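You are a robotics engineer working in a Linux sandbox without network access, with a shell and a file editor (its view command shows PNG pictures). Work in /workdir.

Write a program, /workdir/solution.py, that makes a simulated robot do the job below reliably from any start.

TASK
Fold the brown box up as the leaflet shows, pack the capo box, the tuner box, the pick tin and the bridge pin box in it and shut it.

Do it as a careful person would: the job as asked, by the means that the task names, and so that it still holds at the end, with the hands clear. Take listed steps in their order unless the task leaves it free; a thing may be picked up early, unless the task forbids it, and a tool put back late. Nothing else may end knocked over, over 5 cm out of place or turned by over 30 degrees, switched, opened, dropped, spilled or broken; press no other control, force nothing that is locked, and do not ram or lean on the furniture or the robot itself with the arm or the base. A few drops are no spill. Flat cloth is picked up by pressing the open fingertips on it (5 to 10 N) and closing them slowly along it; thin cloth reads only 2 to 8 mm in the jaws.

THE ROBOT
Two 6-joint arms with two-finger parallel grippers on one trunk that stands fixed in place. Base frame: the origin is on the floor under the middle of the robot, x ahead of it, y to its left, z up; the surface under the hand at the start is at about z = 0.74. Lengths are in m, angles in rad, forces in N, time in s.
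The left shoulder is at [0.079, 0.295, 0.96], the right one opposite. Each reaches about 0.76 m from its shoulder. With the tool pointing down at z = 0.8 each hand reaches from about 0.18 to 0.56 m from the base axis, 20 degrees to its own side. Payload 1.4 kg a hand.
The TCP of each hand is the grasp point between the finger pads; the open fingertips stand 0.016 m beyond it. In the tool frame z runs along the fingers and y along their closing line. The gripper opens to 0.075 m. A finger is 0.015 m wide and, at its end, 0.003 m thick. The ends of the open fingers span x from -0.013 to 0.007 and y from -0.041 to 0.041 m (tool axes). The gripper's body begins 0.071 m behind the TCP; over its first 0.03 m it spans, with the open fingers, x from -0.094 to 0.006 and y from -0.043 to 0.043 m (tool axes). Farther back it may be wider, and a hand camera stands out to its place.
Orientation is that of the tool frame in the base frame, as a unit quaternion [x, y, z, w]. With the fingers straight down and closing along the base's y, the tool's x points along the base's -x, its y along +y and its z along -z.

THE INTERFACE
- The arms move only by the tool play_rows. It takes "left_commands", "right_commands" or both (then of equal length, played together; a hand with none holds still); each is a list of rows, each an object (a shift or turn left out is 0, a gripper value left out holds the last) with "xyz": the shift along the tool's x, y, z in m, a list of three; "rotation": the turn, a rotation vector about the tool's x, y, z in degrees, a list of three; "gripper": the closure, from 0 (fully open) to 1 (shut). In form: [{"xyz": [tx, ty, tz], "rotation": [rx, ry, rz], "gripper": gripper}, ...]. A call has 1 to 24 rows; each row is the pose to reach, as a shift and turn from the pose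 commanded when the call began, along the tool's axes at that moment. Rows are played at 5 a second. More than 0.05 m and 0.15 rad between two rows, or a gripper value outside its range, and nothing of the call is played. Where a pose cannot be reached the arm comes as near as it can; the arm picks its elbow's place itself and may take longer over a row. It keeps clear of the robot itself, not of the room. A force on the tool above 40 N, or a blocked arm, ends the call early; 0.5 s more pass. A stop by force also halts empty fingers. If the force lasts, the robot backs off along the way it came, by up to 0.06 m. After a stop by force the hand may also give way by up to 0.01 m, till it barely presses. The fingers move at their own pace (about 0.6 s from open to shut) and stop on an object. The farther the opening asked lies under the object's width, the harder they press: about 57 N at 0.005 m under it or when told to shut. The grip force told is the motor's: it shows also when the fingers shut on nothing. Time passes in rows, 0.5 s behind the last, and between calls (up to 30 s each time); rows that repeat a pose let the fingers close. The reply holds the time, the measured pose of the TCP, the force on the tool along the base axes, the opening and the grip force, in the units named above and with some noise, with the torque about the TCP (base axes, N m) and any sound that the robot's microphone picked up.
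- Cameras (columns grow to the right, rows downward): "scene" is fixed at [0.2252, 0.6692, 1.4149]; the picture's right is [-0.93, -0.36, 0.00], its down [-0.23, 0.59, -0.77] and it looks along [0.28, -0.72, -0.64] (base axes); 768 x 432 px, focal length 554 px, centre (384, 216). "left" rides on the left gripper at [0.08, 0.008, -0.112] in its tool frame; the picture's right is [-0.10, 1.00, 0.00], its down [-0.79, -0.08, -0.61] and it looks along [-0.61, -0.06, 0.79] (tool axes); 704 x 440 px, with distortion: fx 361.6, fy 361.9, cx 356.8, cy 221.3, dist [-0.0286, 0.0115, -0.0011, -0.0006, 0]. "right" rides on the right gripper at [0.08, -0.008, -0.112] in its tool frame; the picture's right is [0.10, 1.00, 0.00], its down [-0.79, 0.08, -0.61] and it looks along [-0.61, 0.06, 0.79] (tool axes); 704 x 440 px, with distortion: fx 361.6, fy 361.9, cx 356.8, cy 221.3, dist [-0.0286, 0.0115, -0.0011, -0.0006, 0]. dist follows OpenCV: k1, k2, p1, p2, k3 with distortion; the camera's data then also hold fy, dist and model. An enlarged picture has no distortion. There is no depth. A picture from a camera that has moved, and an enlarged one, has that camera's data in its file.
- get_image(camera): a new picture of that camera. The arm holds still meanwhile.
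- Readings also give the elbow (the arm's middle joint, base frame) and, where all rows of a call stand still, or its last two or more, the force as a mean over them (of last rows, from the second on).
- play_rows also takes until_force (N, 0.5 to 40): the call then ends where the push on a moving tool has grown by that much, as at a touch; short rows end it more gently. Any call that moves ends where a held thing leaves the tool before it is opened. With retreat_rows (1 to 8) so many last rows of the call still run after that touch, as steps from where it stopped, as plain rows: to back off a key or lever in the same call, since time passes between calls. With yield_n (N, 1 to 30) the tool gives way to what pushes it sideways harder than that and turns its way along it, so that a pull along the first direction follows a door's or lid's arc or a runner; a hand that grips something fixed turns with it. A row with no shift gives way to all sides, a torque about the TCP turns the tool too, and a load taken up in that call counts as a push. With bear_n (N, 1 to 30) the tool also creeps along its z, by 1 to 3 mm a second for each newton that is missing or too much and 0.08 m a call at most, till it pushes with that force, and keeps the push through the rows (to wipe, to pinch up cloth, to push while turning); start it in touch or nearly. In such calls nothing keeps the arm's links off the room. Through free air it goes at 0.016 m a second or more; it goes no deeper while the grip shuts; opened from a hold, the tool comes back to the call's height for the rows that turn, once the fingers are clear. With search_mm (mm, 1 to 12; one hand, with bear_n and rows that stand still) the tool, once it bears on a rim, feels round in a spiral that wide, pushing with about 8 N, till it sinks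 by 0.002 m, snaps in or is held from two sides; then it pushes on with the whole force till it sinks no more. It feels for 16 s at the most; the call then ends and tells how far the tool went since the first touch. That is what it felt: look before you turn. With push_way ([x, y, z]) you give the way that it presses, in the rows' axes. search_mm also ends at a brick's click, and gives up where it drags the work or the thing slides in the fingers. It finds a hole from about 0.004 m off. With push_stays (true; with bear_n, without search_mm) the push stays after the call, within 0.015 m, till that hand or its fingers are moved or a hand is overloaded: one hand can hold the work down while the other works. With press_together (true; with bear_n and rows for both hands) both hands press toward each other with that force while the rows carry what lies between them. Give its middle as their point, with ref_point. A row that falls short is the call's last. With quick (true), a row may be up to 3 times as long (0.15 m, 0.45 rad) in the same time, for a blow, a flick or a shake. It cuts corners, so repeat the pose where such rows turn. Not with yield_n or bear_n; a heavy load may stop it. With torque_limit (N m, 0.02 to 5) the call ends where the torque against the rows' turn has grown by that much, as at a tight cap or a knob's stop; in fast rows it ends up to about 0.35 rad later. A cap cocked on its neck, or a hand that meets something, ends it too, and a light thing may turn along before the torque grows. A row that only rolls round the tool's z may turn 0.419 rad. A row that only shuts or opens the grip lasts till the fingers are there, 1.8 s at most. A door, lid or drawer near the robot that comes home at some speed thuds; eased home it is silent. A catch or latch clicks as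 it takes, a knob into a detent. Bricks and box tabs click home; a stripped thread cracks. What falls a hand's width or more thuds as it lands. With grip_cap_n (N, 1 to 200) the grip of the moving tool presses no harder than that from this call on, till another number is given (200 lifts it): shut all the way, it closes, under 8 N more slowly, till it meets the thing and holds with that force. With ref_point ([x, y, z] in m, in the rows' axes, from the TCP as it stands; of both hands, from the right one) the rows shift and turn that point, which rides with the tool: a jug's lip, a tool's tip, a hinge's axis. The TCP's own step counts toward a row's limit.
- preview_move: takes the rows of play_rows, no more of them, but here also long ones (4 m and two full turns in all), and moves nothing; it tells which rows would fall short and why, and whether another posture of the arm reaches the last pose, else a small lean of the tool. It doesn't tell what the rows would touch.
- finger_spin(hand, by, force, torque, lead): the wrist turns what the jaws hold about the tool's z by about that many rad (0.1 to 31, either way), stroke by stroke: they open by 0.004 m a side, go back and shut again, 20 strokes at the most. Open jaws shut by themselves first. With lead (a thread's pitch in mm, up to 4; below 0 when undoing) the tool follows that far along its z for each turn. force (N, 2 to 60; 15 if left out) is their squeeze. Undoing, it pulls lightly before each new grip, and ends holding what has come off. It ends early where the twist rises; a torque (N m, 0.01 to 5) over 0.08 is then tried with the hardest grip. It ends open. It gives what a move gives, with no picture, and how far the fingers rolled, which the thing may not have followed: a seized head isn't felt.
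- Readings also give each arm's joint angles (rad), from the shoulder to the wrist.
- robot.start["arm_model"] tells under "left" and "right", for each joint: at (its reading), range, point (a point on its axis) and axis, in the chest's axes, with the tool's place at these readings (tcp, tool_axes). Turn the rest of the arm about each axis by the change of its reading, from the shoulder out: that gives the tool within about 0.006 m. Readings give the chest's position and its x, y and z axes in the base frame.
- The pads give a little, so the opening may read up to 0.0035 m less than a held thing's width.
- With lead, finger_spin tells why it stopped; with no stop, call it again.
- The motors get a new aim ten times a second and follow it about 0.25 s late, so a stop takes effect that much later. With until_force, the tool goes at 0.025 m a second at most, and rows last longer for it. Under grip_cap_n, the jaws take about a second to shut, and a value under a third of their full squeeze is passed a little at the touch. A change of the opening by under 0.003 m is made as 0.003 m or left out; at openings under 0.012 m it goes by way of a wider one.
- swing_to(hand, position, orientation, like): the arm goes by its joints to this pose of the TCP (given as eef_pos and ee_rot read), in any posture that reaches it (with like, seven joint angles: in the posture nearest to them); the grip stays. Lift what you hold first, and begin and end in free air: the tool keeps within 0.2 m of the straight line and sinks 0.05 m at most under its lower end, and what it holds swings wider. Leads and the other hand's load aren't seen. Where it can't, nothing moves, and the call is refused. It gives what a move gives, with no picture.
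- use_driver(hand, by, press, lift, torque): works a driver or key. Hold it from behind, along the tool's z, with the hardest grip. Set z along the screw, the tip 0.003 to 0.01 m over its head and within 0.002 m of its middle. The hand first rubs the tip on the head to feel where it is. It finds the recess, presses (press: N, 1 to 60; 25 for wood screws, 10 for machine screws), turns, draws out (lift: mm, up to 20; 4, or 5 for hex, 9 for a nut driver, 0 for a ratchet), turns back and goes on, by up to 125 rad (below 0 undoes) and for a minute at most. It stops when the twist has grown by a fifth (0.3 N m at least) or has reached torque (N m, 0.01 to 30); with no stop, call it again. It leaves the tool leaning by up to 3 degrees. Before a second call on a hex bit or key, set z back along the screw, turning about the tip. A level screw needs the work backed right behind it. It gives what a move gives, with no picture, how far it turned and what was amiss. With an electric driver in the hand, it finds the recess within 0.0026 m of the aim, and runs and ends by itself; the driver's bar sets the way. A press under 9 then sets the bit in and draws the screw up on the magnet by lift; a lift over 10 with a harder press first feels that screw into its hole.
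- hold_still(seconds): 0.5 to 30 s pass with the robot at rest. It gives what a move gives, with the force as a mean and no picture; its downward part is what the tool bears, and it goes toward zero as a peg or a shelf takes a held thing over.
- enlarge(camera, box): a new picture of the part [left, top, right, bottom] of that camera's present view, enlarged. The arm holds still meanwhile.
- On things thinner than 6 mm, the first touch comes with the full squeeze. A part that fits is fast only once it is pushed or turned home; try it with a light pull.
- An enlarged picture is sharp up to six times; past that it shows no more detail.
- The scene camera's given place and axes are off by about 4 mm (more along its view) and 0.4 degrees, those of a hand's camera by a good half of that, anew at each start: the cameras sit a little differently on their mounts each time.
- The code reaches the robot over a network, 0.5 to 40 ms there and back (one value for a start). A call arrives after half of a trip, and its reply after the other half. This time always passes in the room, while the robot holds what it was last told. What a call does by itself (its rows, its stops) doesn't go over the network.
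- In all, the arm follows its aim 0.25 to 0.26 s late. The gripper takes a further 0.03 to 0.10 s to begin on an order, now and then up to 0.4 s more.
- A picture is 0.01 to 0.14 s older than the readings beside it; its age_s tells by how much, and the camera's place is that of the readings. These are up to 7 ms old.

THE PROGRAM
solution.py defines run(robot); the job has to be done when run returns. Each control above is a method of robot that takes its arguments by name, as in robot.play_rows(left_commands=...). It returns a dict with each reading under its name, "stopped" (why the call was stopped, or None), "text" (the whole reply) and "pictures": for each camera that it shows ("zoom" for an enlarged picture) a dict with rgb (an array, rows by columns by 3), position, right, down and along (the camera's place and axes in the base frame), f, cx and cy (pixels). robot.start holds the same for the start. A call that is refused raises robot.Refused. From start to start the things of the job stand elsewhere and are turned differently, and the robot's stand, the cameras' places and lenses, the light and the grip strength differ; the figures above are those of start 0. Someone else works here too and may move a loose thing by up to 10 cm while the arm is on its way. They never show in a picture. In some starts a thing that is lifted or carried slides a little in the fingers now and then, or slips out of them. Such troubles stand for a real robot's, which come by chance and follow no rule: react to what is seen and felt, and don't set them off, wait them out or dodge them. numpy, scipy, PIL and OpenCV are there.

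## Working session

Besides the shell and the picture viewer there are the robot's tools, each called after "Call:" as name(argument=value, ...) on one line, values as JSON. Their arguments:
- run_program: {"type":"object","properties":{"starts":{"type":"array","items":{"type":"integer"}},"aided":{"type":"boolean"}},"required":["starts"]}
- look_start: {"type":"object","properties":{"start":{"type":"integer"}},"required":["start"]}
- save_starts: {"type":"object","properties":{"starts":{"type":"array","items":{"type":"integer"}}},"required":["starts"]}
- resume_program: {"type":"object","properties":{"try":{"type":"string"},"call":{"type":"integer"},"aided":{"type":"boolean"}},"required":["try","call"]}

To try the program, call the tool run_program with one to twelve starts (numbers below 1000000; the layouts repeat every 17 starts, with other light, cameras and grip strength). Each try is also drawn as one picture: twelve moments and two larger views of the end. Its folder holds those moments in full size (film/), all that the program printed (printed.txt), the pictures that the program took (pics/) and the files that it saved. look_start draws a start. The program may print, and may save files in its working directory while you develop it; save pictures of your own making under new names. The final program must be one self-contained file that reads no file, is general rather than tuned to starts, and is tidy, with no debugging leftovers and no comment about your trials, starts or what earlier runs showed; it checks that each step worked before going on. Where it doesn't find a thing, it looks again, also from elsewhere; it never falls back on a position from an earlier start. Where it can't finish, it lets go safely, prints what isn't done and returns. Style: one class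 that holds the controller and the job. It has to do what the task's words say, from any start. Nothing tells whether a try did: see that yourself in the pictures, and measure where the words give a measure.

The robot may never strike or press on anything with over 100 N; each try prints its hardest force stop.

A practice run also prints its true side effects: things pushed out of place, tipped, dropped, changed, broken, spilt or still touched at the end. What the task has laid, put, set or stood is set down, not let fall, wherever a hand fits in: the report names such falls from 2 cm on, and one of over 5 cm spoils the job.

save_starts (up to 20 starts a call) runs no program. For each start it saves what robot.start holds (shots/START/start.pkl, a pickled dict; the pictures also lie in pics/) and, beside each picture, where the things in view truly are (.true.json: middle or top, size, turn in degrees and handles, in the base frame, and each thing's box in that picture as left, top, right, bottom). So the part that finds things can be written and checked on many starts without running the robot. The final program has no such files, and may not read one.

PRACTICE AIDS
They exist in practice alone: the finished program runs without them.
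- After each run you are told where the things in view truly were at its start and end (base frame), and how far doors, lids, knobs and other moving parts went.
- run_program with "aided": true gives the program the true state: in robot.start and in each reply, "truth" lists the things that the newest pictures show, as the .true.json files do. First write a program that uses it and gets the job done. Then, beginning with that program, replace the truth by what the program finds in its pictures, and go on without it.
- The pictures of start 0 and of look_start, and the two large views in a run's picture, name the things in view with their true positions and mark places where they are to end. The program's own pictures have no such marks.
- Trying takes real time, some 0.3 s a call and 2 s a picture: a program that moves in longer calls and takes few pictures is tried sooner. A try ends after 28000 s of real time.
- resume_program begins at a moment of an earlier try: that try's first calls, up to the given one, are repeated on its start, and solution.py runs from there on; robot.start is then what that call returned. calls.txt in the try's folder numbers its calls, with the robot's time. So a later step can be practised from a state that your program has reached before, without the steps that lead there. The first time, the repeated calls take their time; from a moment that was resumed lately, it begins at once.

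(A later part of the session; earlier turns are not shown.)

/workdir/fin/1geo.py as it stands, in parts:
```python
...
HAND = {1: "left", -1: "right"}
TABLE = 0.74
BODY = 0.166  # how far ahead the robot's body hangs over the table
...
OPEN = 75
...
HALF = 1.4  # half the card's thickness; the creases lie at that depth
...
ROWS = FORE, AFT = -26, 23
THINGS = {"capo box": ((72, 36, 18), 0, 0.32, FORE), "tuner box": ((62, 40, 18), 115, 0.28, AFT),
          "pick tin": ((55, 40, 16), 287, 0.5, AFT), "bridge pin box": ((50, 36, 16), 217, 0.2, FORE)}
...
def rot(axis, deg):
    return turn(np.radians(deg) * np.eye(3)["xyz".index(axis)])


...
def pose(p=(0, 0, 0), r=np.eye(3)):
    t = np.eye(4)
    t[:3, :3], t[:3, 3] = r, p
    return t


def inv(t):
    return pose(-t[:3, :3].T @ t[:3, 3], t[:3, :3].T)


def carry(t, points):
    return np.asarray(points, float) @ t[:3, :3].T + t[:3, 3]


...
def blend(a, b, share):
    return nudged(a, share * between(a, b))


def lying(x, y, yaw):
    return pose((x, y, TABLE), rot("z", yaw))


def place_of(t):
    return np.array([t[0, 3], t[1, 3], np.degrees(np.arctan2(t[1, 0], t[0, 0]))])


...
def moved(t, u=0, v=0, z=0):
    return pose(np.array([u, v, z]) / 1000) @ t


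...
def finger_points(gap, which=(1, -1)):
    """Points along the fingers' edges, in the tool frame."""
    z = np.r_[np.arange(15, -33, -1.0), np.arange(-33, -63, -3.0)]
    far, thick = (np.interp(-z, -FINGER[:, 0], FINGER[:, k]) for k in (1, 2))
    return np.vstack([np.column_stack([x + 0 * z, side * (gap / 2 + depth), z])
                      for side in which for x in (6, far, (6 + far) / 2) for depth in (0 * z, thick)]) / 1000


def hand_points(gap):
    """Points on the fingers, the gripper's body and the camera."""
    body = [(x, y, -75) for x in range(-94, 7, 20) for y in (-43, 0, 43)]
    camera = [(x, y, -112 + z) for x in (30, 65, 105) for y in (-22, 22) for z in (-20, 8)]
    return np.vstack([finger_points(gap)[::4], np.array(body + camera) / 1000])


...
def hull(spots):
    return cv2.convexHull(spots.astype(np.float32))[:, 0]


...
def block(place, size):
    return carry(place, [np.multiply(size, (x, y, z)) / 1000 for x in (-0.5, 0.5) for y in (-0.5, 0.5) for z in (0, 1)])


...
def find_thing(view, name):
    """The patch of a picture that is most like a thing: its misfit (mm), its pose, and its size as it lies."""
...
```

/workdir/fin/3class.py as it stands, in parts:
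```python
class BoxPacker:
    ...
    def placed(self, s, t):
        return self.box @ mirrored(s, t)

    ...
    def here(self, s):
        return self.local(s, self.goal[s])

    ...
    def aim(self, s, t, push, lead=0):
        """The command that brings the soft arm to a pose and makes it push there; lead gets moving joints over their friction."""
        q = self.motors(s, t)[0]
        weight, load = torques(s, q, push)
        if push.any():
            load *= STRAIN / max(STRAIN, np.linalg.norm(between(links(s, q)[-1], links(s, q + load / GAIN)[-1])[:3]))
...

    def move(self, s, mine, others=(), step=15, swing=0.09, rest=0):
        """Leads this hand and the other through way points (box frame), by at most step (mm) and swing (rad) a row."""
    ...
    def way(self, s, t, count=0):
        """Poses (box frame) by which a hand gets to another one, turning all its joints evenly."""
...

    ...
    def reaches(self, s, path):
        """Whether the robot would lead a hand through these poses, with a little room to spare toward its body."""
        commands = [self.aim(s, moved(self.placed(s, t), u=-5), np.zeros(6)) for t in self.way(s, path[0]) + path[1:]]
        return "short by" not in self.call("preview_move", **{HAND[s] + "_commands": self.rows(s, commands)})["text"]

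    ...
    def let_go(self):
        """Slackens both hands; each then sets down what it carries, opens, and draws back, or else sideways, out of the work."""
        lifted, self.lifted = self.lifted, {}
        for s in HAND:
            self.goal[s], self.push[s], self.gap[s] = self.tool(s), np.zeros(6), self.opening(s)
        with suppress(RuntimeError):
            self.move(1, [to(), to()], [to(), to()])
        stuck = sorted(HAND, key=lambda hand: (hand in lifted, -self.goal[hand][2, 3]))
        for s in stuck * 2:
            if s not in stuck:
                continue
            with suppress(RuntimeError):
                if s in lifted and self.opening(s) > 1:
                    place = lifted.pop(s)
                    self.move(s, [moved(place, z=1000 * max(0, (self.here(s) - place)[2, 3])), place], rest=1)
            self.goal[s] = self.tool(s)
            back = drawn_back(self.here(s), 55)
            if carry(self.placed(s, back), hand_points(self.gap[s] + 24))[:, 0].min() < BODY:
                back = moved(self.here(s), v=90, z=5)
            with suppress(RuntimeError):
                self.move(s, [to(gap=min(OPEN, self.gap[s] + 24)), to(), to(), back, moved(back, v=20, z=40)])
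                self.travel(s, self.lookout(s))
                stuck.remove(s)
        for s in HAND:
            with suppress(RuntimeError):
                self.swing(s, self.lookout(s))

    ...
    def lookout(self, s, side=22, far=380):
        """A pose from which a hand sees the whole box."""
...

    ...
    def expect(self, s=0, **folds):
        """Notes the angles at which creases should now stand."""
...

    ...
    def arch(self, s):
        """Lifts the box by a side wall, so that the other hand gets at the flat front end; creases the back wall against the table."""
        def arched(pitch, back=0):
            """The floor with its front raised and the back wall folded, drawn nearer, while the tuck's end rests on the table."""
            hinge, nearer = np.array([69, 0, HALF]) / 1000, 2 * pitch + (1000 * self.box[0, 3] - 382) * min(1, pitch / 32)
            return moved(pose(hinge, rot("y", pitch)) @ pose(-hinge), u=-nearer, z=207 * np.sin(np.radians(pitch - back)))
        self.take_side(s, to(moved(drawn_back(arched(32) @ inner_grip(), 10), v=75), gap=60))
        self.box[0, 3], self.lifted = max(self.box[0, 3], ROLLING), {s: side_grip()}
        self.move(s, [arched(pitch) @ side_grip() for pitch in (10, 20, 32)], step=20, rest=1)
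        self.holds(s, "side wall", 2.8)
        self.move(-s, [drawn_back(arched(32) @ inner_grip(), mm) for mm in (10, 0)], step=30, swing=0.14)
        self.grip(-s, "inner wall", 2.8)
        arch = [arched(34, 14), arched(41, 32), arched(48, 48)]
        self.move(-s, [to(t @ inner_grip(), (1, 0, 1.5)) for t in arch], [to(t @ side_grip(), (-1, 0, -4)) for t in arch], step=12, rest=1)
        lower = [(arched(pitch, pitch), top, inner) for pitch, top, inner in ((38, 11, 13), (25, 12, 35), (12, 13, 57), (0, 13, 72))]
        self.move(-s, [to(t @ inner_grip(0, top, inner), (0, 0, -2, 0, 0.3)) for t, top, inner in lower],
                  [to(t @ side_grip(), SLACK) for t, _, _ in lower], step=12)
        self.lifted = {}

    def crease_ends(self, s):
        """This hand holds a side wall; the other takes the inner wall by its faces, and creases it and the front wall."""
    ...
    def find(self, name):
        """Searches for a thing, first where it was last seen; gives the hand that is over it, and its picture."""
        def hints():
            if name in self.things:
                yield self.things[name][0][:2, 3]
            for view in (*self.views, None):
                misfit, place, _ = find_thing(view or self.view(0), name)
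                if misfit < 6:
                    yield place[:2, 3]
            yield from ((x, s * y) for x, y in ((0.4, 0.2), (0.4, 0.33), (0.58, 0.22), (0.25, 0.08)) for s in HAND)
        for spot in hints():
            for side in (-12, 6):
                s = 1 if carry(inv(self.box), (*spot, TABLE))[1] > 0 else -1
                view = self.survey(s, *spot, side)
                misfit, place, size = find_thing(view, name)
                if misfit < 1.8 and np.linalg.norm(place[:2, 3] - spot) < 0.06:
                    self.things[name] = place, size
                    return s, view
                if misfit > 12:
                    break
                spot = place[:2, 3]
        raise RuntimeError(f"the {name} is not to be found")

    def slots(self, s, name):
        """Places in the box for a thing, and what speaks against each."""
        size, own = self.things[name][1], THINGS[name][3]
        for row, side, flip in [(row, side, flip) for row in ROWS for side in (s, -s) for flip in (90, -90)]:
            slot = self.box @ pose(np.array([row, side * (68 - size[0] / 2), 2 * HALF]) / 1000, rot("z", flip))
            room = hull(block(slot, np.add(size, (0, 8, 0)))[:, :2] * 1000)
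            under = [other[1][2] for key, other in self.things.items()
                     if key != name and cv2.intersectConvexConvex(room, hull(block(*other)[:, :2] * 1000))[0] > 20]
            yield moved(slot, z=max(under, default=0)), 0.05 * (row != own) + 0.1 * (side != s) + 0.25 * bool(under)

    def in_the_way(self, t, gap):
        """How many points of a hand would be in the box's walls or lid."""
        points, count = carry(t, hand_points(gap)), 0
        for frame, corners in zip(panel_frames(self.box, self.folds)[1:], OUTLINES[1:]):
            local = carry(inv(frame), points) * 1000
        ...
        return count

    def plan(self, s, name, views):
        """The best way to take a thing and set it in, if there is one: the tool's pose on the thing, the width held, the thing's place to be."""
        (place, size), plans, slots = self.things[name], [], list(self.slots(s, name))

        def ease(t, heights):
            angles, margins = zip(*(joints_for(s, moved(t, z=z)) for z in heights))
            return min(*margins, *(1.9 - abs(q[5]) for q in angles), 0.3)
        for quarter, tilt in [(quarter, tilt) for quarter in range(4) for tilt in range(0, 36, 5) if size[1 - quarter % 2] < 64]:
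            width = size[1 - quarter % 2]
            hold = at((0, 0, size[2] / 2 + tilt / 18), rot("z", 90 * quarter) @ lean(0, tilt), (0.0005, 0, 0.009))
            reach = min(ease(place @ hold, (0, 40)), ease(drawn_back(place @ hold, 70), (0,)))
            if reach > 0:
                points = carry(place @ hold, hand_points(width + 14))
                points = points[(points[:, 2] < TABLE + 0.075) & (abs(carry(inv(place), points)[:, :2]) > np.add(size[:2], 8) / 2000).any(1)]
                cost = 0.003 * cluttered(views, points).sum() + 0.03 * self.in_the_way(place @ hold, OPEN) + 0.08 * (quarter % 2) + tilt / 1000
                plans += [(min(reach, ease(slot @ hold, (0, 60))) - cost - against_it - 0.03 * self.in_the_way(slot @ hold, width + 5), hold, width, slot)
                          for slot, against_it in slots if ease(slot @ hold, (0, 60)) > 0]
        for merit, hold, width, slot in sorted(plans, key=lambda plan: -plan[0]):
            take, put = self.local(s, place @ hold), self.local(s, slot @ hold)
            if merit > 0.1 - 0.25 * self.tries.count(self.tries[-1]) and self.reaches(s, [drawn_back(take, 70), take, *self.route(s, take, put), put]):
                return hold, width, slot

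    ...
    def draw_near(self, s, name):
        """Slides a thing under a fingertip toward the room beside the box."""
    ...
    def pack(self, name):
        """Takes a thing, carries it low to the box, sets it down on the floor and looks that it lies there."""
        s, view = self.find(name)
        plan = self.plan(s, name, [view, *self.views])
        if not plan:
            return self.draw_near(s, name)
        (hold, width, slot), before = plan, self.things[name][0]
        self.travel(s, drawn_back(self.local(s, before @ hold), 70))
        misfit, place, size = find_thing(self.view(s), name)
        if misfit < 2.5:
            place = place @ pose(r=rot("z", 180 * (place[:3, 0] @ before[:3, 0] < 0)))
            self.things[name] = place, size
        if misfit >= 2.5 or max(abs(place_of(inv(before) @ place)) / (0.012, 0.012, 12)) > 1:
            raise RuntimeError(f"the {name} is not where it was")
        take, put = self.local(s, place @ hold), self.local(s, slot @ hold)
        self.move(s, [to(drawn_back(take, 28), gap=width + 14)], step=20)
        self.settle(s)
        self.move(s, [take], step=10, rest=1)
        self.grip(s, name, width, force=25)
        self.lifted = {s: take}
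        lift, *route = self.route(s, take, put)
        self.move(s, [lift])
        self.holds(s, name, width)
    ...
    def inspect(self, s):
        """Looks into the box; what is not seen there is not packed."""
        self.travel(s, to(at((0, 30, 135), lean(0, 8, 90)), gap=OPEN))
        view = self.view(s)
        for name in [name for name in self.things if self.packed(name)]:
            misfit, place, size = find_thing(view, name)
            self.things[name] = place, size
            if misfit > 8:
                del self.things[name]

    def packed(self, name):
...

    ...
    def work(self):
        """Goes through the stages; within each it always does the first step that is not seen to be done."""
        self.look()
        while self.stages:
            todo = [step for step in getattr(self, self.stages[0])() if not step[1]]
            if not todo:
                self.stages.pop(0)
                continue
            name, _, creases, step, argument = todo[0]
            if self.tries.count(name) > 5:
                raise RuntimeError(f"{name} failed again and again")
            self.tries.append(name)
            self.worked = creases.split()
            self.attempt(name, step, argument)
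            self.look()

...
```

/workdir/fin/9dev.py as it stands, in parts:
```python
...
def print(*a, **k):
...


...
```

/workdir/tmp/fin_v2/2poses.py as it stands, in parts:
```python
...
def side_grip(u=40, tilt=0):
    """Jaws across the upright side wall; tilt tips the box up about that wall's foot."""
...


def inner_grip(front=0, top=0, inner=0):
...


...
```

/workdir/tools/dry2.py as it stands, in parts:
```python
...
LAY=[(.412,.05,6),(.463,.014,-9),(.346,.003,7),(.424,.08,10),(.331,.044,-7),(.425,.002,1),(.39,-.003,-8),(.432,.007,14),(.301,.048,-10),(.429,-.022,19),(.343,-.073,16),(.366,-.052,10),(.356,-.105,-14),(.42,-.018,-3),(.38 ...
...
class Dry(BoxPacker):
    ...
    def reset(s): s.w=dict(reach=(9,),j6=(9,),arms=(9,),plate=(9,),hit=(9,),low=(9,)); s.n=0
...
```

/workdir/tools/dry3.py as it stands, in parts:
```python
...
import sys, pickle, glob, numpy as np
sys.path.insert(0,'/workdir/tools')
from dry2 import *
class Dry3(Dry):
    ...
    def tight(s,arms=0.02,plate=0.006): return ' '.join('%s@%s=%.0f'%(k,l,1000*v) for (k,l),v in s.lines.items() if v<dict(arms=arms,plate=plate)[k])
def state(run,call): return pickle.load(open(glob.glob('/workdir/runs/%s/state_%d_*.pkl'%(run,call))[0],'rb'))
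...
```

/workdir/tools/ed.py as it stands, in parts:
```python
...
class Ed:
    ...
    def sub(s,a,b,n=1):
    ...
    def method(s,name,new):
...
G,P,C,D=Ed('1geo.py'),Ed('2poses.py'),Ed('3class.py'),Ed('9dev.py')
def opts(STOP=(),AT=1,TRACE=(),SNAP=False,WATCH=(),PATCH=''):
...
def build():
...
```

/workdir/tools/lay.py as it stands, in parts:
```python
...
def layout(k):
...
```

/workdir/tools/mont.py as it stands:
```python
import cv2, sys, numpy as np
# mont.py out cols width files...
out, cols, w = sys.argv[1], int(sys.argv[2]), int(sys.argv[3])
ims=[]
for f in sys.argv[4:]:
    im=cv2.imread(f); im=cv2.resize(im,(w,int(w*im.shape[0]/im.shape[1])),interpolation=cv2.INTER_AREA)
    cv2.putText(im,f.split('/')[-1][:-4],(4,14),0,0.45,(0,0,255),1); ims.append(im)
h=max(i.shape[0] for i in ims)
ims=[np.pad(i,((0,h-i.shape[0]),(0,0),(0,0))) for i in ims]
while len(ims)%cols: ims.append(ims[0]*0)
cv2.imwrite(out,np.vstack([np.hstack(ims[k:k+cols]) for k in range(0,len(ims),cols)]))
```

```bash
cd /workdir; python3 - <<'E'
import sys; sys.path.insert(0,'/workdir/tools')
from ed import *
C.method('slots','''    def slots(self, s, name):
        """The free places in the box for a thing (on top of others only if there is none), and what speaks against each."""
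        size, own, found = self.things[name][1], THINGS[name][3], []
        for row, side, flip in [(row, side, flip) for row in ROWS for side in (s, -s) for flip in (90, -90)]:
            slot = self.box @ pose(np.array([row, side * (68 - size[0] / 2), 2 * HALF]) / 1000, rot("z", flip))
            found.append((moved(slot, z=self.overlap(name, slot, np.add(size, (0, 4, 0)))), 0.05 * (row != own) + 0.1 * (side != s)))
        return [slot for slot in found if slot[0][2, 3] < TABLE + 0.005] or found

    def overlap(self, name, place, size):
        """The height (mm) of the other things that share a place's ground."""
        ground = hull(block(place, size)[:, :2] * 1000)
        return max([other[1][2] for key, other in self.things.items()
                    if key != name and cv2.intersectConvexConvex(ground, hull(block(*other)[:, :2] * 1000))[0] > 150], default=0)
''')
C.sub("slots = self.things[name], [], list(self.slots(s, name))","slots = self.things[name], [], self.slots(s, name)")
C.sub("for tilt in range(0, 36, 5)","for tilt in range(0, 21, 5)")
C.sub('''            misfit, place, size = find_thing(view, name)
            self.things[name] = place, size
            if misfit > 8:
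                del self.things[name]
''','''            misfit, place, size = find_thing(view, name)
            if misfit < 8:
                self.things[name] = place, size
            elif not self.overlap(name, *self.things[name]):
                del self.things[name]
''')
C.sub("moved(self.placed(s, t), u=-5), np.zeros(6)) for t in self.way","moved(self.placed(s, t), u=-10, z=-10), np.zeros(6)) for t in self.way")
C.sub('''            if carry(self.placed(s, back), hand_points(self.gap[s] + 24))[:, 0].min() < BODY:
                back = moved(self.here(s), v=90, z=5)
''','''            if carry(self.placed(s, back), hand_points(self.gap[s] + 24))[:, 0].min() < BODY:
                back = moved(self.here(s), v=90, z=5) if self.here(s)[1, 3] < 0.09 else moved(self.here(s), z=55)
''')
E
cat > tools/dry4.py <<'E'
# offline packing plans for all layouts
import sys; sys.path.insert(0,'/workdir/tools')
from dry3 import *
from lay import layout
class Dry4(Dry3):
    def reaches(s,h,path):
        for t in s.way(h,path[0])+path[1:]:
            t=s.aim(h,moved(s.placed(h,t),u=-10,z=-10),np.zeros(6))
            p=carry(t,np.vstack([finger_points(50)[::3],BODY]))
            if np.maximum(p[:,0]-0.166,p[:,2]-0.875).min()<0: return False
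        return True
def sim(box,places,verbose=True):
    d=Dry4(box=box); d.clicks=2
    for h in HAND: d.expect(h,side=88,fear=88,bear=88,wing=90)
    d.expect(front=89,top=82,inner=97,back=43,lid=47,tuck=50); d.tries=[]; out=[]; ok=True
    for name in THINGS:
        d.things[name]=lying(*places[name]),THINGS[name][0]; text=name.split()[0]+':'
        for k in range(8):
            d.tries.append(name); s=1 if carry(inv(d.box),d.things[name][0][:3,3])[1]>0 else -1
            d.goal[s]=d.placed(s,d.lookout(s)); plan=d.plan(s,name,[])
            if plan:
                hold,width,slot=plan; t=d.things[name][0]
                text+='w%d t%.0f (%d,%d,%d) way%d/%d'%(width,np.degrees(np.arccos(-hold[2,2])),*np.round(1000*(inv(d.box)@slot)[:3,3]),d.in_the_way(t@hold,OPEN),d.in_the_way(slot@hold,width+5))
                d.things[name]=slot,THINGS[name][0]; break
            before=d.things[name][0]; d.reset(); d.draw_near(s,name); text+='D(%.2f) '%d.w['reach'][0]
            d.things[name]=blend(before,d.things[name][0],0.78),THINGS[name][0]
        else: text+='FAIL'; ok=False
        out.append(text)
    return ok,out
if __name__=='__main__':
    for k in range(17):
        L=layout(k); places={n:(*L[n]['centre'][:2],L[n]['yaw']) for n in THINGS}
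        print(k,' | '.join(sim((float(sys.argv[1]),np.clip(LAY[k][1],-.03,.03),0),places)[1]),flush=True)
E
time python3 tools/dry4.py 0.382
```

```text
0 capo:w36 t5 (-26,32,3) way0/0 | tuner:w40 t15 (23,-37,3) way0/0 | pick:D(0.34) w40 t20 (23,41,3) way0/0 | bridge:D(0.23) w36 t20 (-26,-43,3) way0/0
1 capo:w36 t0 (-26,32,3) way0/0 | tuner:w40 t10 (23,-37,3) way0/0 | pick:D(0.35) w40 t20 (23,40,3) way0/0 | bridge:w36 t20 (-26,-43,3) way0/0
2 capo:w36 t0 (-26,32,3) way0/0 | tuner:w40 t5 (23,-37,3) way0/0 | pick:w40 t10 (23,40,3) way0/0 | bridge:w50 t20 (-26,-43,3) way0/0
3 capo:D(0.42) w36 t0 (-26,32,3) way0/0 | tuner:w40 t15 (23,-37,3) way0/0 | pick:w40 t0 (23,41,3) way0/0 | bridge:w36 t0 (-26,-43,3) way0/0
4 capo:w36 t0 (-26,32,3) way0/0 | tuner:w40 t15 (23,-37,3) way0/0 | pick:w40 t0 (23,41,3) way0/0 | bridge:w36 t0 (-26,-43,3) way0/0
5 capo:w36 t0 (-26,32,3) way0/0 | tuner:w40 t5 (23,-37,3) way0/0 | pick:D(0.48) w40 t5 (23,40,3) way0/0 | bridge:w36 t0 (-26,-43,3) way0/0
6 capo:w36 t0 (-26,32,3) way0/0 | tuner:w40 t5 (23,-37,3) way0/0 | pick:w40 t5 (23,40,3) way0/0 | bridge:w36 t0 (-26,-43,3) way0/0
7 capo:w36 t0 (-26,32,3) way0/0 | tuner:w40 t5 (23,-37,3) way0/0 | pick:w40 t10 (23,40,3) way0/0 | bridge:w36 t5 (-26,-43,3) way0/0
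8 capo:w36 t0 (-26,32,3) way0/0 | tuner:w40 t15 (23,-37,3) way0/0 | pick:w40 t0 (23,41,3) way0/0 | bridge:w36 t0 (-26,-43,3) way0/0
9 capo:w36 t0 (-26,32,3) way0/0 | tuner:w40 t20 (23,-37,3) way0/0 | pick:w40 t10 (23,40,3) way0/0 | bridge:w36 t0 (-26,-43,3) way0/0
10 capo:w36 t5 (-26,32,3) way0/0 | tuner:w40 t20 (23,-37,3) way0/0 | pick:w40 t10 (23,40,3) way0/0 | bridge:w36 t0 (-26,-43,3) way0/0
11 capo:w36 t0 (-26,32,3) way0/0 | tuner:w40 t20 (23,-37,3) way0/0 | pick:w40 t20 (23,40,3) way0/0 | bridge:w36 t0 (-26,-43,3) way0/0
12 capo:w36 t0 (-26,32,3) way0/0 | tuner:w40 t20 (23,-37,3) way0/0 | pick:w40 t10 (23,40,3) way0/0 | bridge:w36 t0 (-26,-43,3) way0/0
13 capo:w36 t0 (-26,32,3) way0/0 | tuner:w40 t0 (23,-37,3) way0/0 | pick:w40 t10 (23,40,3) way0/0 | bridge:w36 t20 (-26,-43,3) way0/0
14 capo:w36 t0 (-26,32,3) way0/0 | tuner:w40 t0 (23,-37,3) way0/0 | pick:w40 t10 (23,40,3) way0/0 | bridge:w36 t20 (-26,-43,3) way0/0
15 capo:D(0.69) w36 t0 (-26,32,3) way0/0 | tuner:w40 t10 (23,-37,3) way0/0 | pick:w40 t10 (23,40,3) way0/0 | bridge:w36 t0 (-26,-43,3) way0/0
16 capo:w36 t0 (-26,32,3) way0/0 | tuner:w40 t5 (23,-37,3) way0/0 | pick:w40 t5 (23,40,3) way0/0 | bridge:w36 t0 (-26,-43,3) way0/0
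real	0m5.231s
user	0m5.353s
sys	0m0.052s
```

```bash
cd /workdir; python3 - <<'E'
import sys; sys.path.insert(0,'/workdir/tools')
from ed import *
C.method('slots','''    def slots(self, s, name):
        """The freest places in the box for a thing, and what speaks against each."""
        size, own, slots = self.things[name][1], THINGS[name][3], []
        for row, side, flip in [(row, side, flip) for row in ROWS for side in (s, -s) for flip in (90, -90)]:
            slot = self.box @ pose(np.array([row, side * (68 - size[0] / 2), 2 * HALF]) / 1000, rot("z", flip))
            shared = self.shared_ground(name, slot, size)
            slots.append((shared, moved(slot, z=18 * (shared > 300)), 0.05 * (row != own) + 0.1 * (side != s)))
        return [(slot, cost) for shared, slot, cost in slots if shared < 150 + min(slot[0] for slot in slots)]
''')
C.method('overlap','''    def shared_ground(self, name, place, size):
        """How much (mm2) of a thing's ground at this place other things cover too."""
        return sum(cv2.intersectConvexConvex(*(hull(block(*thing)[:, :2] * 1000) for thing in ((place, size), other)))[0]
                   for key, other in self.things.items() if key != name)
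''')
C.sub("elif not self.overlap(name, *self.things[name]):","elif self.shared_ground(name, *self.things[name]) < 300:")
C.sub("what is not seen there is not packed.","what is neither seen there nor covered is not packed.")
C.sub('''        if misfit < 2.5:
            place = place @ pose(r=rot("z", 180 * (place[:3, 0] @ before[:3, 0] < 0)))
            self.things[name] = place, size
        if misfit >= 2.5 or max(abs(place_of(inv(before) @ place)) / (0.012, 0.012, 12)) > 1:
            raise RuntimeError(f"the {name} is not where it was")
''','''        if misfit < 2.5:
            self.things[name] = place @ pose(r=rot("z", 180 * (place[:3, 0] @ before[:3, 0] < 0))), size
        place, size = self.things[name]
        if misfit >= 2.5 and self.tries.count(self.tries[-1]) % 2 or max(abs(place_of(inv(before) @ place)) / (0.018, 0.018, 15)) > 1:
            raise RuntimeError(f"the {name} is not where it was")
''')
C.sub("if self.tries.count(name) > 5:","if self.tries.count(name) > 7:")
C.sub("if merit > 0.1 - 0.25 * self.tries.count(self.tries[-1]) and","if merit > -0.12 * self.tries.count(self.tries[-1]) and")
E
python3 tools/dry4.py 0.395 | cut -c1-200 | grep -c FAIL
cat > tools/dry5.py <<'E'
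# random places
import sys; sys.path.insert(0,'/workdir/tools')
from dry4 import *
rng=np.random.default_rng(int(sys.argv[1])); n=0; cnt={}
for k in range(40):
    box=(rng.uniform(.376,.40),rng.uniform(-.03,.03),0)
    places={name:(rng.uniform(.22,.67),box[1]+rng.choice([-1,1])*rng.uniform(.125,.4),rng.uniform(0,180)) for name in THINGS}
    ok,out=sim(box,places)
    for name,t in zip(THINGS,out):
        c=t.count('D('); cnt[c]=cnt.get(c,0)+1
        if 'FAIL' in t or c>2 or 'D(-' in t or 'way0/0' not in t: print(np.round(box,3),np.round(places[name],3),t)
print(cnt)
E
python3 tools/dry5.py 0
```

```text
0
[0.397 0.002 0.   ] [ 0.355 -0.13  22.371] capo:w36 t20 (-26,-32,3) way10/0
[0.379 0.013 0.   ] [  0.64   -0.21  102.875] tuner:D(0.32) w62 t20 (23,-37,3) way0/1
[0.378 0.02  0.   ] [ 0.578  0.159 72.819] pick:w55 t20 (23,40,3) way0/1
[0.383 0.01  0.   ] [  0.65   -0.232 111.638] pick:D(0.32) w55 t20 (23,-40,3) way0/1
[ 0.394 -0.     0.   ] [0.548 0.391 2.647] pick:w40 t20 (-26,40,3) way0/1
[0.38  0.028 0.   ] [0.463 0.409 7.292] pick:w40 t5 (-26,40,3) way0/1
[ 0.393 -0.029  0.   ] [ 0.599  0.114 61.976] tuner:D(0.31) w62 t20 (23,37,3) way0/1
[ 0.393 -0.029  0.   ] [ 0.414  0.251 46.596] pick:w40 t5 (-26,40,3) way0/1
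[0.386 0.025 0.   ] [ 0.224  0.25  14.153] tuner:w62 t5 (23,37,3) way0/2
[ 0.385 -0.004  0.   ] [ 0.45   0.394 56.87 ] pick:w40 t5 (-26,40,3) way0/1
[ 0.389 -0.025  0.   ] [ 0.66   0.263 57.543] tuner:D(0.31) w62 t20 (23,37,3) way0/1
[0.388 0.015 0.   ] [  0.259  -0.219 157.234] tuner:w62 t20 (23,-37,3) way0/1
[0.397 0.008 0.   ] [ 0.54  -0.244 91.345] tuner:w62 t20 (23,-37,3) way0/1
[0.38  0.028 0.   ] [  0.596  -0.187 178.925] pick:w40 t20 (-26,-40,3) way0/1
[ 0.397 -0.025  0.   ] [ 0.578  0.162 65.215] tuner:w62 t20 (23,37,3) way0/1
[0.379 0.012 0.   ] [ 0.661  0.405 90.662] tuner:D(0.33) w62 t20 (23,37,3) way0/1
[0.379 0.012 0.   ] [  0.559   0.268 155.482] pick:w40 t20 (-26,40,3) way0/1
[ 0.39  -0.024  0.   ] [  0.64   -0.376 161.424] pick:D(0.37) w40 t20 (-26,-40,3) way0/1
[ 0.39  -0.024  0.   ] [4.82000e-01 1.12000e-01 1.28068e+02] bridge:w36 t20 (23,43,3) way2/0
[0.39 0.02 0.  ] [  0.418   0.18  130.702] pick:w40 t5 (-26,40,3) way0/1
[0.395 0.023 0.   ] [  0.57   -0.148 103.896] tuner:w62 t20 (23,-37,3) way0/1
[0.395 0.023 0.   ] [ 0.461 -0.311 19.769] pick:w40 t20 (-26,40,3) way0/1
[ 0.382 -0.021  0.   ] [  0.394   0.346 161.051] pick:w40 t15 (-26,-40,3) way0/1
[0.395 0.006 0.   ] [  0.306  -0.331 147.821] pick:w40 t15 (-26,40,3) way0/1
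[0.385 0.005 0.   ] [ 0.486 -0.204 98.235] pick:w40 t5 (-26,-40,3) way0/1
[0.391 0.024 0.   ] [ 0.23  -0.231 38.975] pick:D(0.45) w40 t5 (-26,-40,3) way0/1
[ 0.398 -0.005  0.   ] [ 0.578  0.156 15.073] pick:w40 t20 (-26,40,3) way0/1
{1: 29, 0: 128, 2: 3}
```

```bash
cd /workdir; for k in 30 32; do echo "#### $k"; sed -n '1,/the front wall/p' runs/110_start$k/log.txt | cut -c1-190; done; echo "#### 25"; grep -v "inspect\|previews\|found\|plan" runs/110_start25/log.txt | cut -c1-190
```

```text
#### 30
== the calibration 
calibrated t=72 cpu 6.6 box [415.8 -16.1  -2.8]
   left [-0.9 -1.3  0.5  2.3 -1.7 -4.1] [1.5 1.9 1.9] [-0.03 -0.1   0.07] [ 5.9 -1.8 -4.1]
   right [ 0.  -1.7  0.9  0.8 -0.2 -1.2] [-0.9  1.5  0.9] [0.08 0.21 0.04] [ 5.3  1.7 -4. ]
  look[43] t=74 box 415 -16 -3 off -5 2 0 
== the right side -1
  look[66] t=128 box 414 -14 -4 off -5 2 0 Lside=12 Rside=93(91) Rfear=-41 Rbear=-40
== the left side +1
  look[84] t=161 box 413 -15 -4 off -6 1 0 Lside=95(92) Rside=94(91) Lfear=-41 Rfear=-39 Lbear=-42 Rbear=-41
== placing the box -1
  look[93] t=174 box 407 -18 -4 off -7 1 0 Lside=95(92) Rside=91(88)
== the right ears -1
  look[106] t=205 box 408 -18 -4 off -6 1 0 Lside=96(92) Rside=96(92) Lfear=-40 Rfear=82 Lbear=-43 Rbear=85(87)
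== the left ears +1
  look[119] t=236 box 408 -18 -4 off -6 1 0 Lside=98(92) Rside=97(92) Lfear=87(84) Rfear=82 Lbear=88 Rbear=85(87)
== creasing the ends -1
Trouble with creasing the ends: the inner wall is not in the left hand
  look[136] t=268 box 406 -21 -4 off -6 2 0 top=6(0) Lside=97(92) Rside=94(90)
== creasing the ends -1
  look[152] t=306 box 405 -17 -3 off -6 1 1 front=27(29) top=13(1) inner=54(60) back=13 Lside=94(88) Rside=93(88)
== the front wall +1
#### 32
== the calibration 
calibrated t=72 cpu 6.4 box [ 351.1 -135.    12.8]
   left [-0.2 -1.5  0.7 -0.7 -1.8 -3. ] [ 2.8 -0.8  4.6] [ 0.06 -0.02  0.04] [ 0.8 -3.9 -2.5]
   right [-1.2 -1.5  0.8  0.8  0.1 -1.7] [-0.4 -0.6  1.7] [0.03 0.29 0.07] [ 2.   3.9 -1.6]
  look[43] t=75 box 351 -135 13 off -4 -4 -0 
== the right side -1
  look[66] t=129 box 349 -132 13 off -5 -4 -1 Lside=10 Rside=93(90) Rfear=-38 Rbear=-38
== the left side +1
  look[83] t=162 box 350 -132 13 off -4 -3 -1 Lside=89(86) Rside=93(90) Lfear=-42 Rfear=-37 Lbear=-42 Rbear=-38
== placing the box -1
  look[92] t=176 box 383 -45 5 off -5 -5 -0 Lside=90(86) Rside=93(89)
== the left ears +1
  look[105] t=207 box 383 -45 5 off -5 -5 -0 Lside=97(92) Rside=93(89) Lfear=83(80) Rfear=-37 Lbear=85 Rbear=-39
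== the right ears -1
  look[118] t=240 box 384 -45 5 off -4 -5 -0 Lside=98(92) Rside=97(92) Lfear=81 Rfear=82 Lbear=85 Rbear=87
== creasing the ends -1
Trouble with creasing the ends: the inner wall is not in the left hand
  look[135] t=271 box 404 -46 5 off -5 -5 -0 top=4(1) Lside=97(91) Rside=94(89)
== creasing the ends -1
  look[151] t=308 box 407 -43 5 off -2 -5 -0 front=27(29) top=11(1) inner=54(59) back=12 Lside=91(85) Rside=94(88)
== the front wall +1
#### 25
== the calibration 
calibrated t=72 cpu 6.9 box [298.8  53.5  -9.7]
   left [-0.7 -1.8  0.3  1.3  1.2 -3.7] [-1.8  1.4 -0.2] [0.35 0.09 0.37] [ 0.6 -4.6 -5.2]
   right [-0.2 -1.7  1.6 -1.8 -0.6  2.9] [-0.6  2.2  1.9] [-0.02 -0.08 -0.12] [-0.1  4.5 -0.6]
  look[43] t=75 box 298 54 -9 off -3 6 1 
== drawing the blank out +54
  look[50] t=88 box 339 57 -12 off -2 6 1 
== drawing the blank out +15
  look[57] t=100 box 344 57 -13 off -3 6 1 
== drawing the blank out +11
  look[64] t=112 box 347 57 -13 off -2 6 1 
== the left side +1
  look[87] t=166 box 348 56 -14 off -2 6 1 Lside=94(90) Rside=9(12) Lfear=-38 Lbear=-39
== the right side -1
  look[103] t=198 box 347 57 -14 off -3 7 1 Lside=94(90) Rside=94(91) Lfear=-38 Rfear=-41 Lbear=-39 Rbear=-41
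== placing the box +1
  look[112] t=211 box 372 41 -6 off -3 6 0 Lside=93(89) Rside=94(91)
== the left ears +1
  look[125] t=243 box 373 41 -6 off -2 6 0 Lside=97(92) Rside=95(91) Lfear=85(82) Rfear=-38(-41) Lbear=86 Rbear=-41
== the right ears -1
  look[138] t=275 box 374 41 -5 off -2 6 1 Lside=98(92) Rside=97(92) Lfear=85(82) Rfear=82 Lbear=87 Rbear=85
== creasing the ends +1
  look[154] t=313 box 406 38 -5 off -1 6 1 front=30 top=12(1) inner=50(60) back=11 Lside=93(89) Rside=89(85)
== the front wall -1
   >> call 187 t=356.3 heard: click, click
  look[189] t=364 box 408 35 -6 off -2 6 0 front=92(89) top=73(80) inner=97
== placing the tray +1
  look[198] t=377 box 384 32 -1 off -2 6 1 
== the lid -1
  look[214] t=407 box 388 34 -1 off -1 6 0 back=35 lid=53
== the left wing +1
   >> call 238 t=436.1 stopped: stopped in row 3 (left hand): the held thing left the tool; the commanded pose is now the measured one
   >> call 240 t=438.4 stopped: stopped in row 3 (left hand): the held thing left the tool; the commanded pose is now the measured one
  look[244] t=448 box 393 39 -1 off -1 6 0 back=39 lid=51 Lwing=95(90)
== the right wing -1
   >> call 266 t=475.9 stopped: stopped in row 3 (right hand): the held thing left the tool; the commanded pose is now the measured one
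   >> call 268 t=478.6 stopped: stopped in row 3 (right hand): the held thing left the tool; the commanded pose is now the measured one
  look[272] t=488 box 400 37 0 off -1 7 1 back=46 lid=44 Lwing=95(89) Rwing=94(90)
== the tuck -1
  look[284] t=510 box 407 38 2 off -0 8 1 back=39 lid=42 tuck=50
== squaring the front wall +1
  look[296] t=531 box 406 37 1 off -1 7 0 top=68(84)
== placing the open box +1
  look[305] t=544 box 385 35 0 off -2 7 1 top=66(84)
== packing the capo box 
  look[333] t=578 box 386 34 0 off -1 6 1 top=66(84)
== packing the tuner box 
  look[357] t=608 box 385 35 0 off -2 7 1 top=66(84)
== packing the pick tin 
  look[381] t=645 box 385 37 0 off -2 7 1 top=64(84)
== packing the bridge pin box 
  look[408] t=681 box 385 37 -0 off -2 7 1 top=62(84)
== shutting the lid -1
  look[436] t=718 box 395 36 -2 off -1 7 1 top=62(83) back=30 lid=73(52) tuck=20(50) Lwing=97(89) Rwing=98(89)
== shutting the lid -1
  look[464] t=755 box 394 35 -4 off -0 7 1 top=61(83) back=90 lid=90(93) tuck=88 Lwing=96(89) Rwing=95(89)
The box is folded, packed and shut.
end c467 t=755 box 394 28 z741 yaw -5 tilt 0 Lwing=89 Lside=89 Rwing=89 Rside=89 Lfear=90 Rfear=90 top=83 lid=93 Rbear=89 Lbear=90 tuck=86
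TRIES {'drawing the blank out': 3, 'shutting the lid': 2} troubles ()
```

```bash
cd /workdir; python3 - <<'E'
import sys; sys.path.insert(0,'/workdir/tools')
from ed import *
opts({'creasing':2,'the front':1},1,('creasing',),True,('front','top','inner','back'))
build()
E
```

```text
(no output)
```

Call:
resume_program(try="110_start30", call=119, aided=true)

```text
start 30: the program ran to its end; ended at 268 s after 27 calls; force stops 0; side effects: none; picture: runs/111_start30/film.png
truly, at the start (base frame, m): brown box middle [0.42, -0.018, 0.741], turned -93.0 degrees; capo box middle [0.454, 0.197, 0.749], turned -116.0 degrees; brown box inside top [0.422, -0.018, 0.743], turned -93.0 degrees; tuner box middle [0.366, -0.22, 0.749], turned -70.0 degrees; pick tin middle [0.272, 0.278, 0.748], turned -90.0 degrees; bridge pin box middle [0.573, -0.241, 0.748], turned 158.0 degrees; brown box left front ear middle [0.332, 0.097, 0.741], turned to -0.0 degrees (shut 90.0, open 0.0); brown box right front ear middle [0.32, -0.121, 0.741], turned to -0.0 degrees (shut 90.0, open 0.0); brown box right side middle [0.414, -0.127, 0.741], turned to 0.0 degrees (shut 90.0, open 0.0); brown box left side middle [0.427, 0.091, 0.741], turned to 0.0 degrees (shut 90.0, open 0.0); brown box wall top middle [0.303, -0.011, 0.741], turned to -0.0 degrees (shut 90.0, open 0.0); brown box front wall middle [0.329, -0.012, 0.741], turned to -0.0 degrees (shut 90.0, open 0.0); brown box inner wall middle [0.277, -0.009, 0.741], turned to 0.0 degrees (shut 90.0, open 0.0); brown box right back ear middle [0.505, -0.132, 0.741], turned to 0.0 degrees (shut 90.0, open 0.0); power plug middle [0.41, -0.341, 0.746], turned -90.0 degrees; brown box left back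 ear middle [0.518, 0.086, 0.741], turned to 0.0 degrees (shut 90.0, open 0.0)
truly, at the end (base frame, m): brown box middle [0.411, -0.021, 0.742], turned -94.0 degrees; capo box middle [0.454, 0.197, 0.749], turned -116.0 degrees; brown box inside top [0.412, -0.021, 0.743], turned -94.0 degrees; tuner box middle [0.366, -0.22, 0.749], turned -70.0 degrees; pick tin middle [0.272, 0.278, 0.748], turned -90.0 degrees; bridge pin box middle [0.573, -0.241, 0.748], turned 158.0 degrees; brown box right side middle [0.405, -0.108, 0.764], turned to 89.4 degrees (shut 90.0, open 0.0); brown box left side middle [0.416, 0.064, 0.764], turned to 91.8 degrees (shut 90.0, open 0.0); brown box left front ear middle [0.346, 0.041, 0.763], turned to 83.8 degrees (shut 90.0, open 0.0); brown box right front ear middle [0.337, -0.075, 0.764], turned to 81.8 degrees (shut 90.0, open 0.0); brown box right back ear middle [0.474, -0.087, 0.764], turned to 86.8 degrees (shut 90.0, open 0.0); brown box left back ear middle [0.481, 0.035, 0.763], turned to 87.0 degrees (shut 90.0, open 0.0); brown box front wall middle [0.319, -0.015, 0.742], turned to 1.1 degrees (shut 90.0, open 0.0); power plug middle [0.41, -0.341, 0.746], turned -90.0 degrees; brown box wall top middle [0.293, -0.014, 0.742], turned to 1.3 degrees (shut 90.0, open 0.0); brown box inner wall middle [0.268, -0.012, 0.744], turned to 1.1 degrees (shut 90.0, open 0.0)
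truly, parts that move: brown box left front ear turns from 90 (shut) to 0 (open) degrees: -0 at the start, -77.9 to 163.6 on the way, 83.8 at the end; brown box right front ear turns from 90 (shut) to 0 (open) degrees: -0 at the start, -76.6 to 159.8 on the way, 81.8 at the end; brown box right side turns from 90 (shut) to 0 (open) degrees: 0 at the start, 0 to 160.3 on the way, 89.4 at the end; brown box left side turns from 90 (shut) to 0 (open) degrees: 0 at the start, 0 to 160.7 on the way, 91.8 at the end; brown box wall top turns from 90 (shut) to 0 (open) degrees: -0 at the start, -0 to 1.3 on the way, 1.3 at the end; brown box front wall turns from 90 (shut) to 0 (open) degrees: -0 at the start, -0 to 2.5 on the way, 1.1 at the end; brown box inner wall turns from 90 (shut) to 0 (open) degrees: 0 at the start, 0 to 1.1 on the way, 1.1 at the end; brown box right back ear turns from 90 (shut) to 0 (open) degrees: 0 at the start, -76.5 to 170.8 on the way, 86.8 at the end
state 110_start30/state_119_233.60.pkl
  look[119] t=236 box 408 -18 -4 off -6 1 0 Lside=97(92) Rside=97(92) Lfear=87(84) Rfear=82 Lbear=88 Rbear=85(87)
== creasing the ends -1
  travel:749 c123 t=240 box 414 -19 z741 yaw -4 tilt 0 
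         l tip [-208.  125.  228.] err [ 0. -0.  0.] gap 59.8 | r tip [14. 90. 84.] err [-3.  2.  0.] gap 40.3
  take_side:1017 c124 t=241 box 414 -19 z741 yaw -4 tilt 0 
         l tip [-207.  125.  229.] err [1. 0. 1.] gap 59.8 | r tip [34. 90. 23.] err [-6.  3. -0.] gap 40.3
  arch:1028 c127 t=245 box 330 -13 z870 yaw 1 tilt 30 back=2
         l tip [-207.  125.  228.] err [0. 0. 0.] gap 59.8 | r tip [-31.  85. 146.] err [ 3. -1.  1.] gap 2.1
  arch:1030 c129 t=246 box 336 -33 z864 yaw 2 tilt 29 back=2
         l tip [-202.   63.  212.] err [ -2.  17. -11.] gap 60.0 | r tip [-22. 102. 145.] err [12. 15. -0.] gap 2.1
Trouble with creasing the ends: the inner wall is not in the left hand
  let_go:793 c132 t=249 box 345 -39 z875 yaw -2 tilt 26 front=2
         l tip [-202.   61.  211.] err [-1. -1. -1.] gap 0.0 | r tip [-19. 108. 142.] err [-0.  1. -1.] gap 2.1
  let_go:807 c134 t=252 box 341 -40 z865 yaw 1 tilt 28 
         l tip [-202.  168.  256.] err [-0. -4. -0.] gap 23.9 | r tip [-19. 108. 142.] err [-0.  1. -1.] gap 2.1
  travel:749 c136 t=255 box 341 -40 z865 yaw 1 tilt 28 
         l tip [-50. 147. 195.] err [-0.  1. -0.] gap 23.9 | r tip [-19. 108. 142.] err [-0.  1. -1.] gap 2.1
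  let_go:801 c137 t=259 box 411 -21 z743 yaw -4 tilt 1 
         l tip [-51. 147. 195.] err [-1.  0. -0.] gap 23.9 | r tip [35. 88. 27.] err [-5.  2.  4.] gap 2.1
  let_go:807 c139 t=261 box 411 -21 z742 yaw -4 tilt 0 
         l tip [-51. 146. 196.] err [-1.  0.  0.] gap 23.9 | r tip [ 17. 107. 117.] err [ 1. -2. -2.] gap 26.0
  travel:749 c141 t=264 box 411 -21 z742 yaw -4 tilt 0 
         l tip [-50. 147. 196.] err [-0.  1.  1.] gap 23.9 | r tip [-31. 154. 195.] err [ 1. -1. -1.] gap 26.0
  look[143] t=268 box 404 -20 -3 off -7 1 1 top=5(1) Lside=97(92) Rside=94(89)
stop before creasing the ends
end c146 t=268 box 411 -21 z742 yaw -4 tilt 0 
TRIES {'creasing the ends': 2} troubles ('creasing the ends',)
```

```bash
cd /workdir; r=runs/111_start30; ls $r/pics | grep png | tr '\n' ' '; python3 tools/mont.py tmp/m.png 2 700 $(ls $r/pics/*zoom*.png | sed -n '2,5p')
```

```text
150_left.png 151_right.png 155_zoom.png 158_zoom.png 160_zoom.png 163_zoom.png 165_zoom.png 169_zoom.png 171_zoom.png 176_left.png 177_right.png 
```

View /workdir/tmp/m.png

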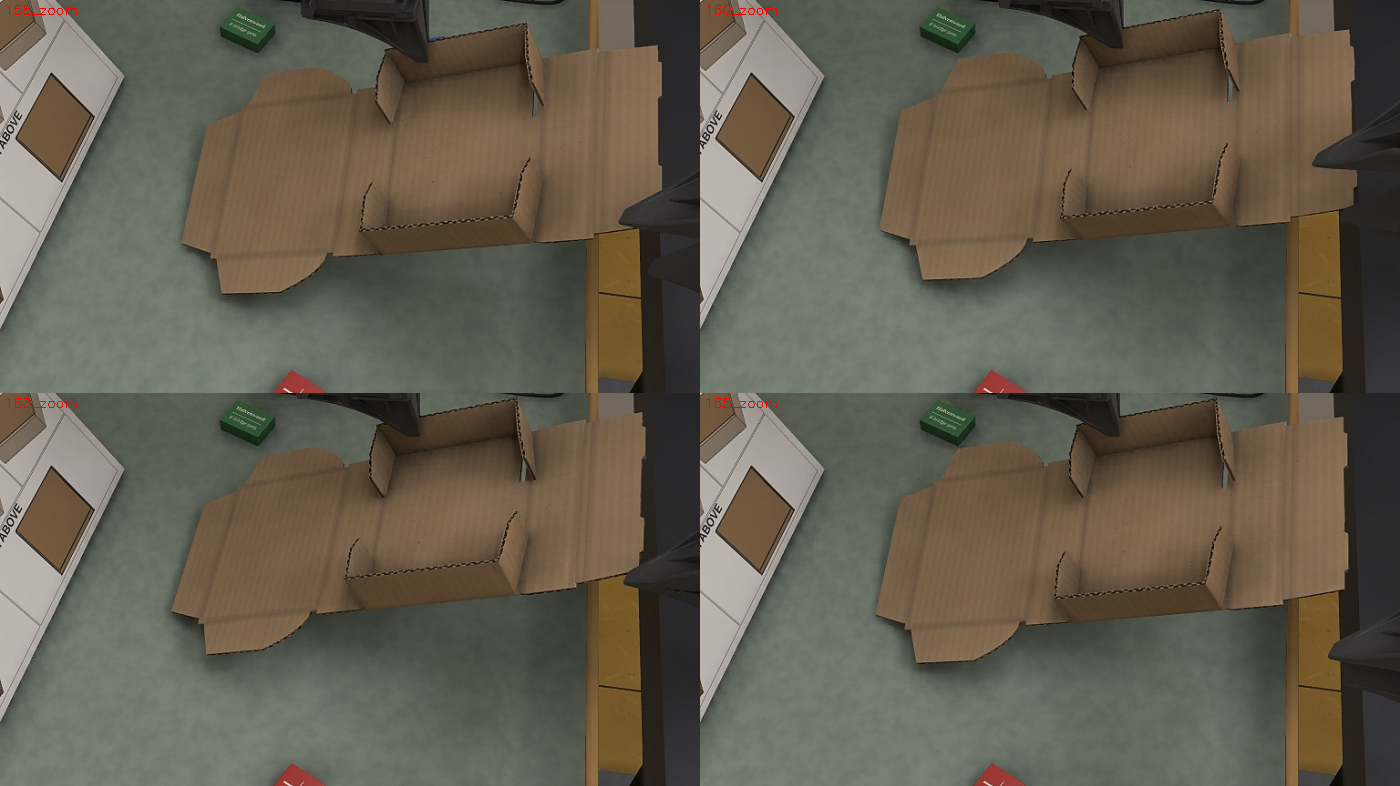

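```bash
cd /workdir; python3 - <<'E'
import sys; sys.path.insert(0,'/workdir/tools')
from ed import *
C.sub("self.move(s, [arched(pitch) @ side_grip() for pitch in (10, 20, 32)], step=20, rest=1)","self.move(s, [arched(pitch) @ side_grip(tilt=sag) for pitch, sag in ((10, 5), (20, 7), (32, 7))], step=20, rest=1)")
C.sub("inner_grip(), 10), v=75), gap=60))","inner_grip(), 10), v=75), gap=68))")
PATCH='''
old=type(packer).holds
def holds(self,s,what,th,old=old):
    T={t["name"][10:]:np.array(t["centre"]) for t in self.last["truth"] if "centre" in t}
    if what=="side wall" and self.lifted:
        pitch=32; hinge, nearer = np.array([69, 0, HALF]) / 1000, 2 * pitch + (1000 * self.box[0, 3] - 382)
        A=inv(self.box@moved(pose(hinge, rot("y", pitch)) @ pose(-hinge), u=-nearer, z=207 * np.sin(np.radians(pitch))))
        print("stop-info",{k:(1000*carry(A,T[k])).round(0) for k in ("left side","right side","inner wall") if k in T})
    old(self,s,what,th)
type(packer).holds=holds
'''
opts({'creasing':2,'the front':1},1,('creasing',),False,('front','top','inner','back','side'),PATCH)
build()
E
python3 - <<'E'
import sys; sys.path.insert(0,'/workdir/tools')
from dry3 import *
for run,c,s in (('110_start30',119,-1),('110_start32',118,-1),('110_start25',138,1)):
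    d=Dry3(state(run,c)); d.crease_ends(s); print(d.tight(0.02,0.02), d.w['reach'])
E
```

```text
plate@arch:1035=17 (np.float64(0.20344236407307204), 'crease_ends:1051', 1, array([ 0.58,  0.94,  1.15,  1.24,  0.99, -0.99]))
plate@arch:1035=11 (np.float64(0.1875834303472601), 'arch:1033', -1, array([0.4 , 1.11, 1.12, 1.34, 1.42, 0.29]))
plate@arch:1035=11 (np.float64(0.16978907154202832), 'arch:1033', 1, array([0.4 , 1.13, 1.09, 1.36, 1.41, 0.32]))
```

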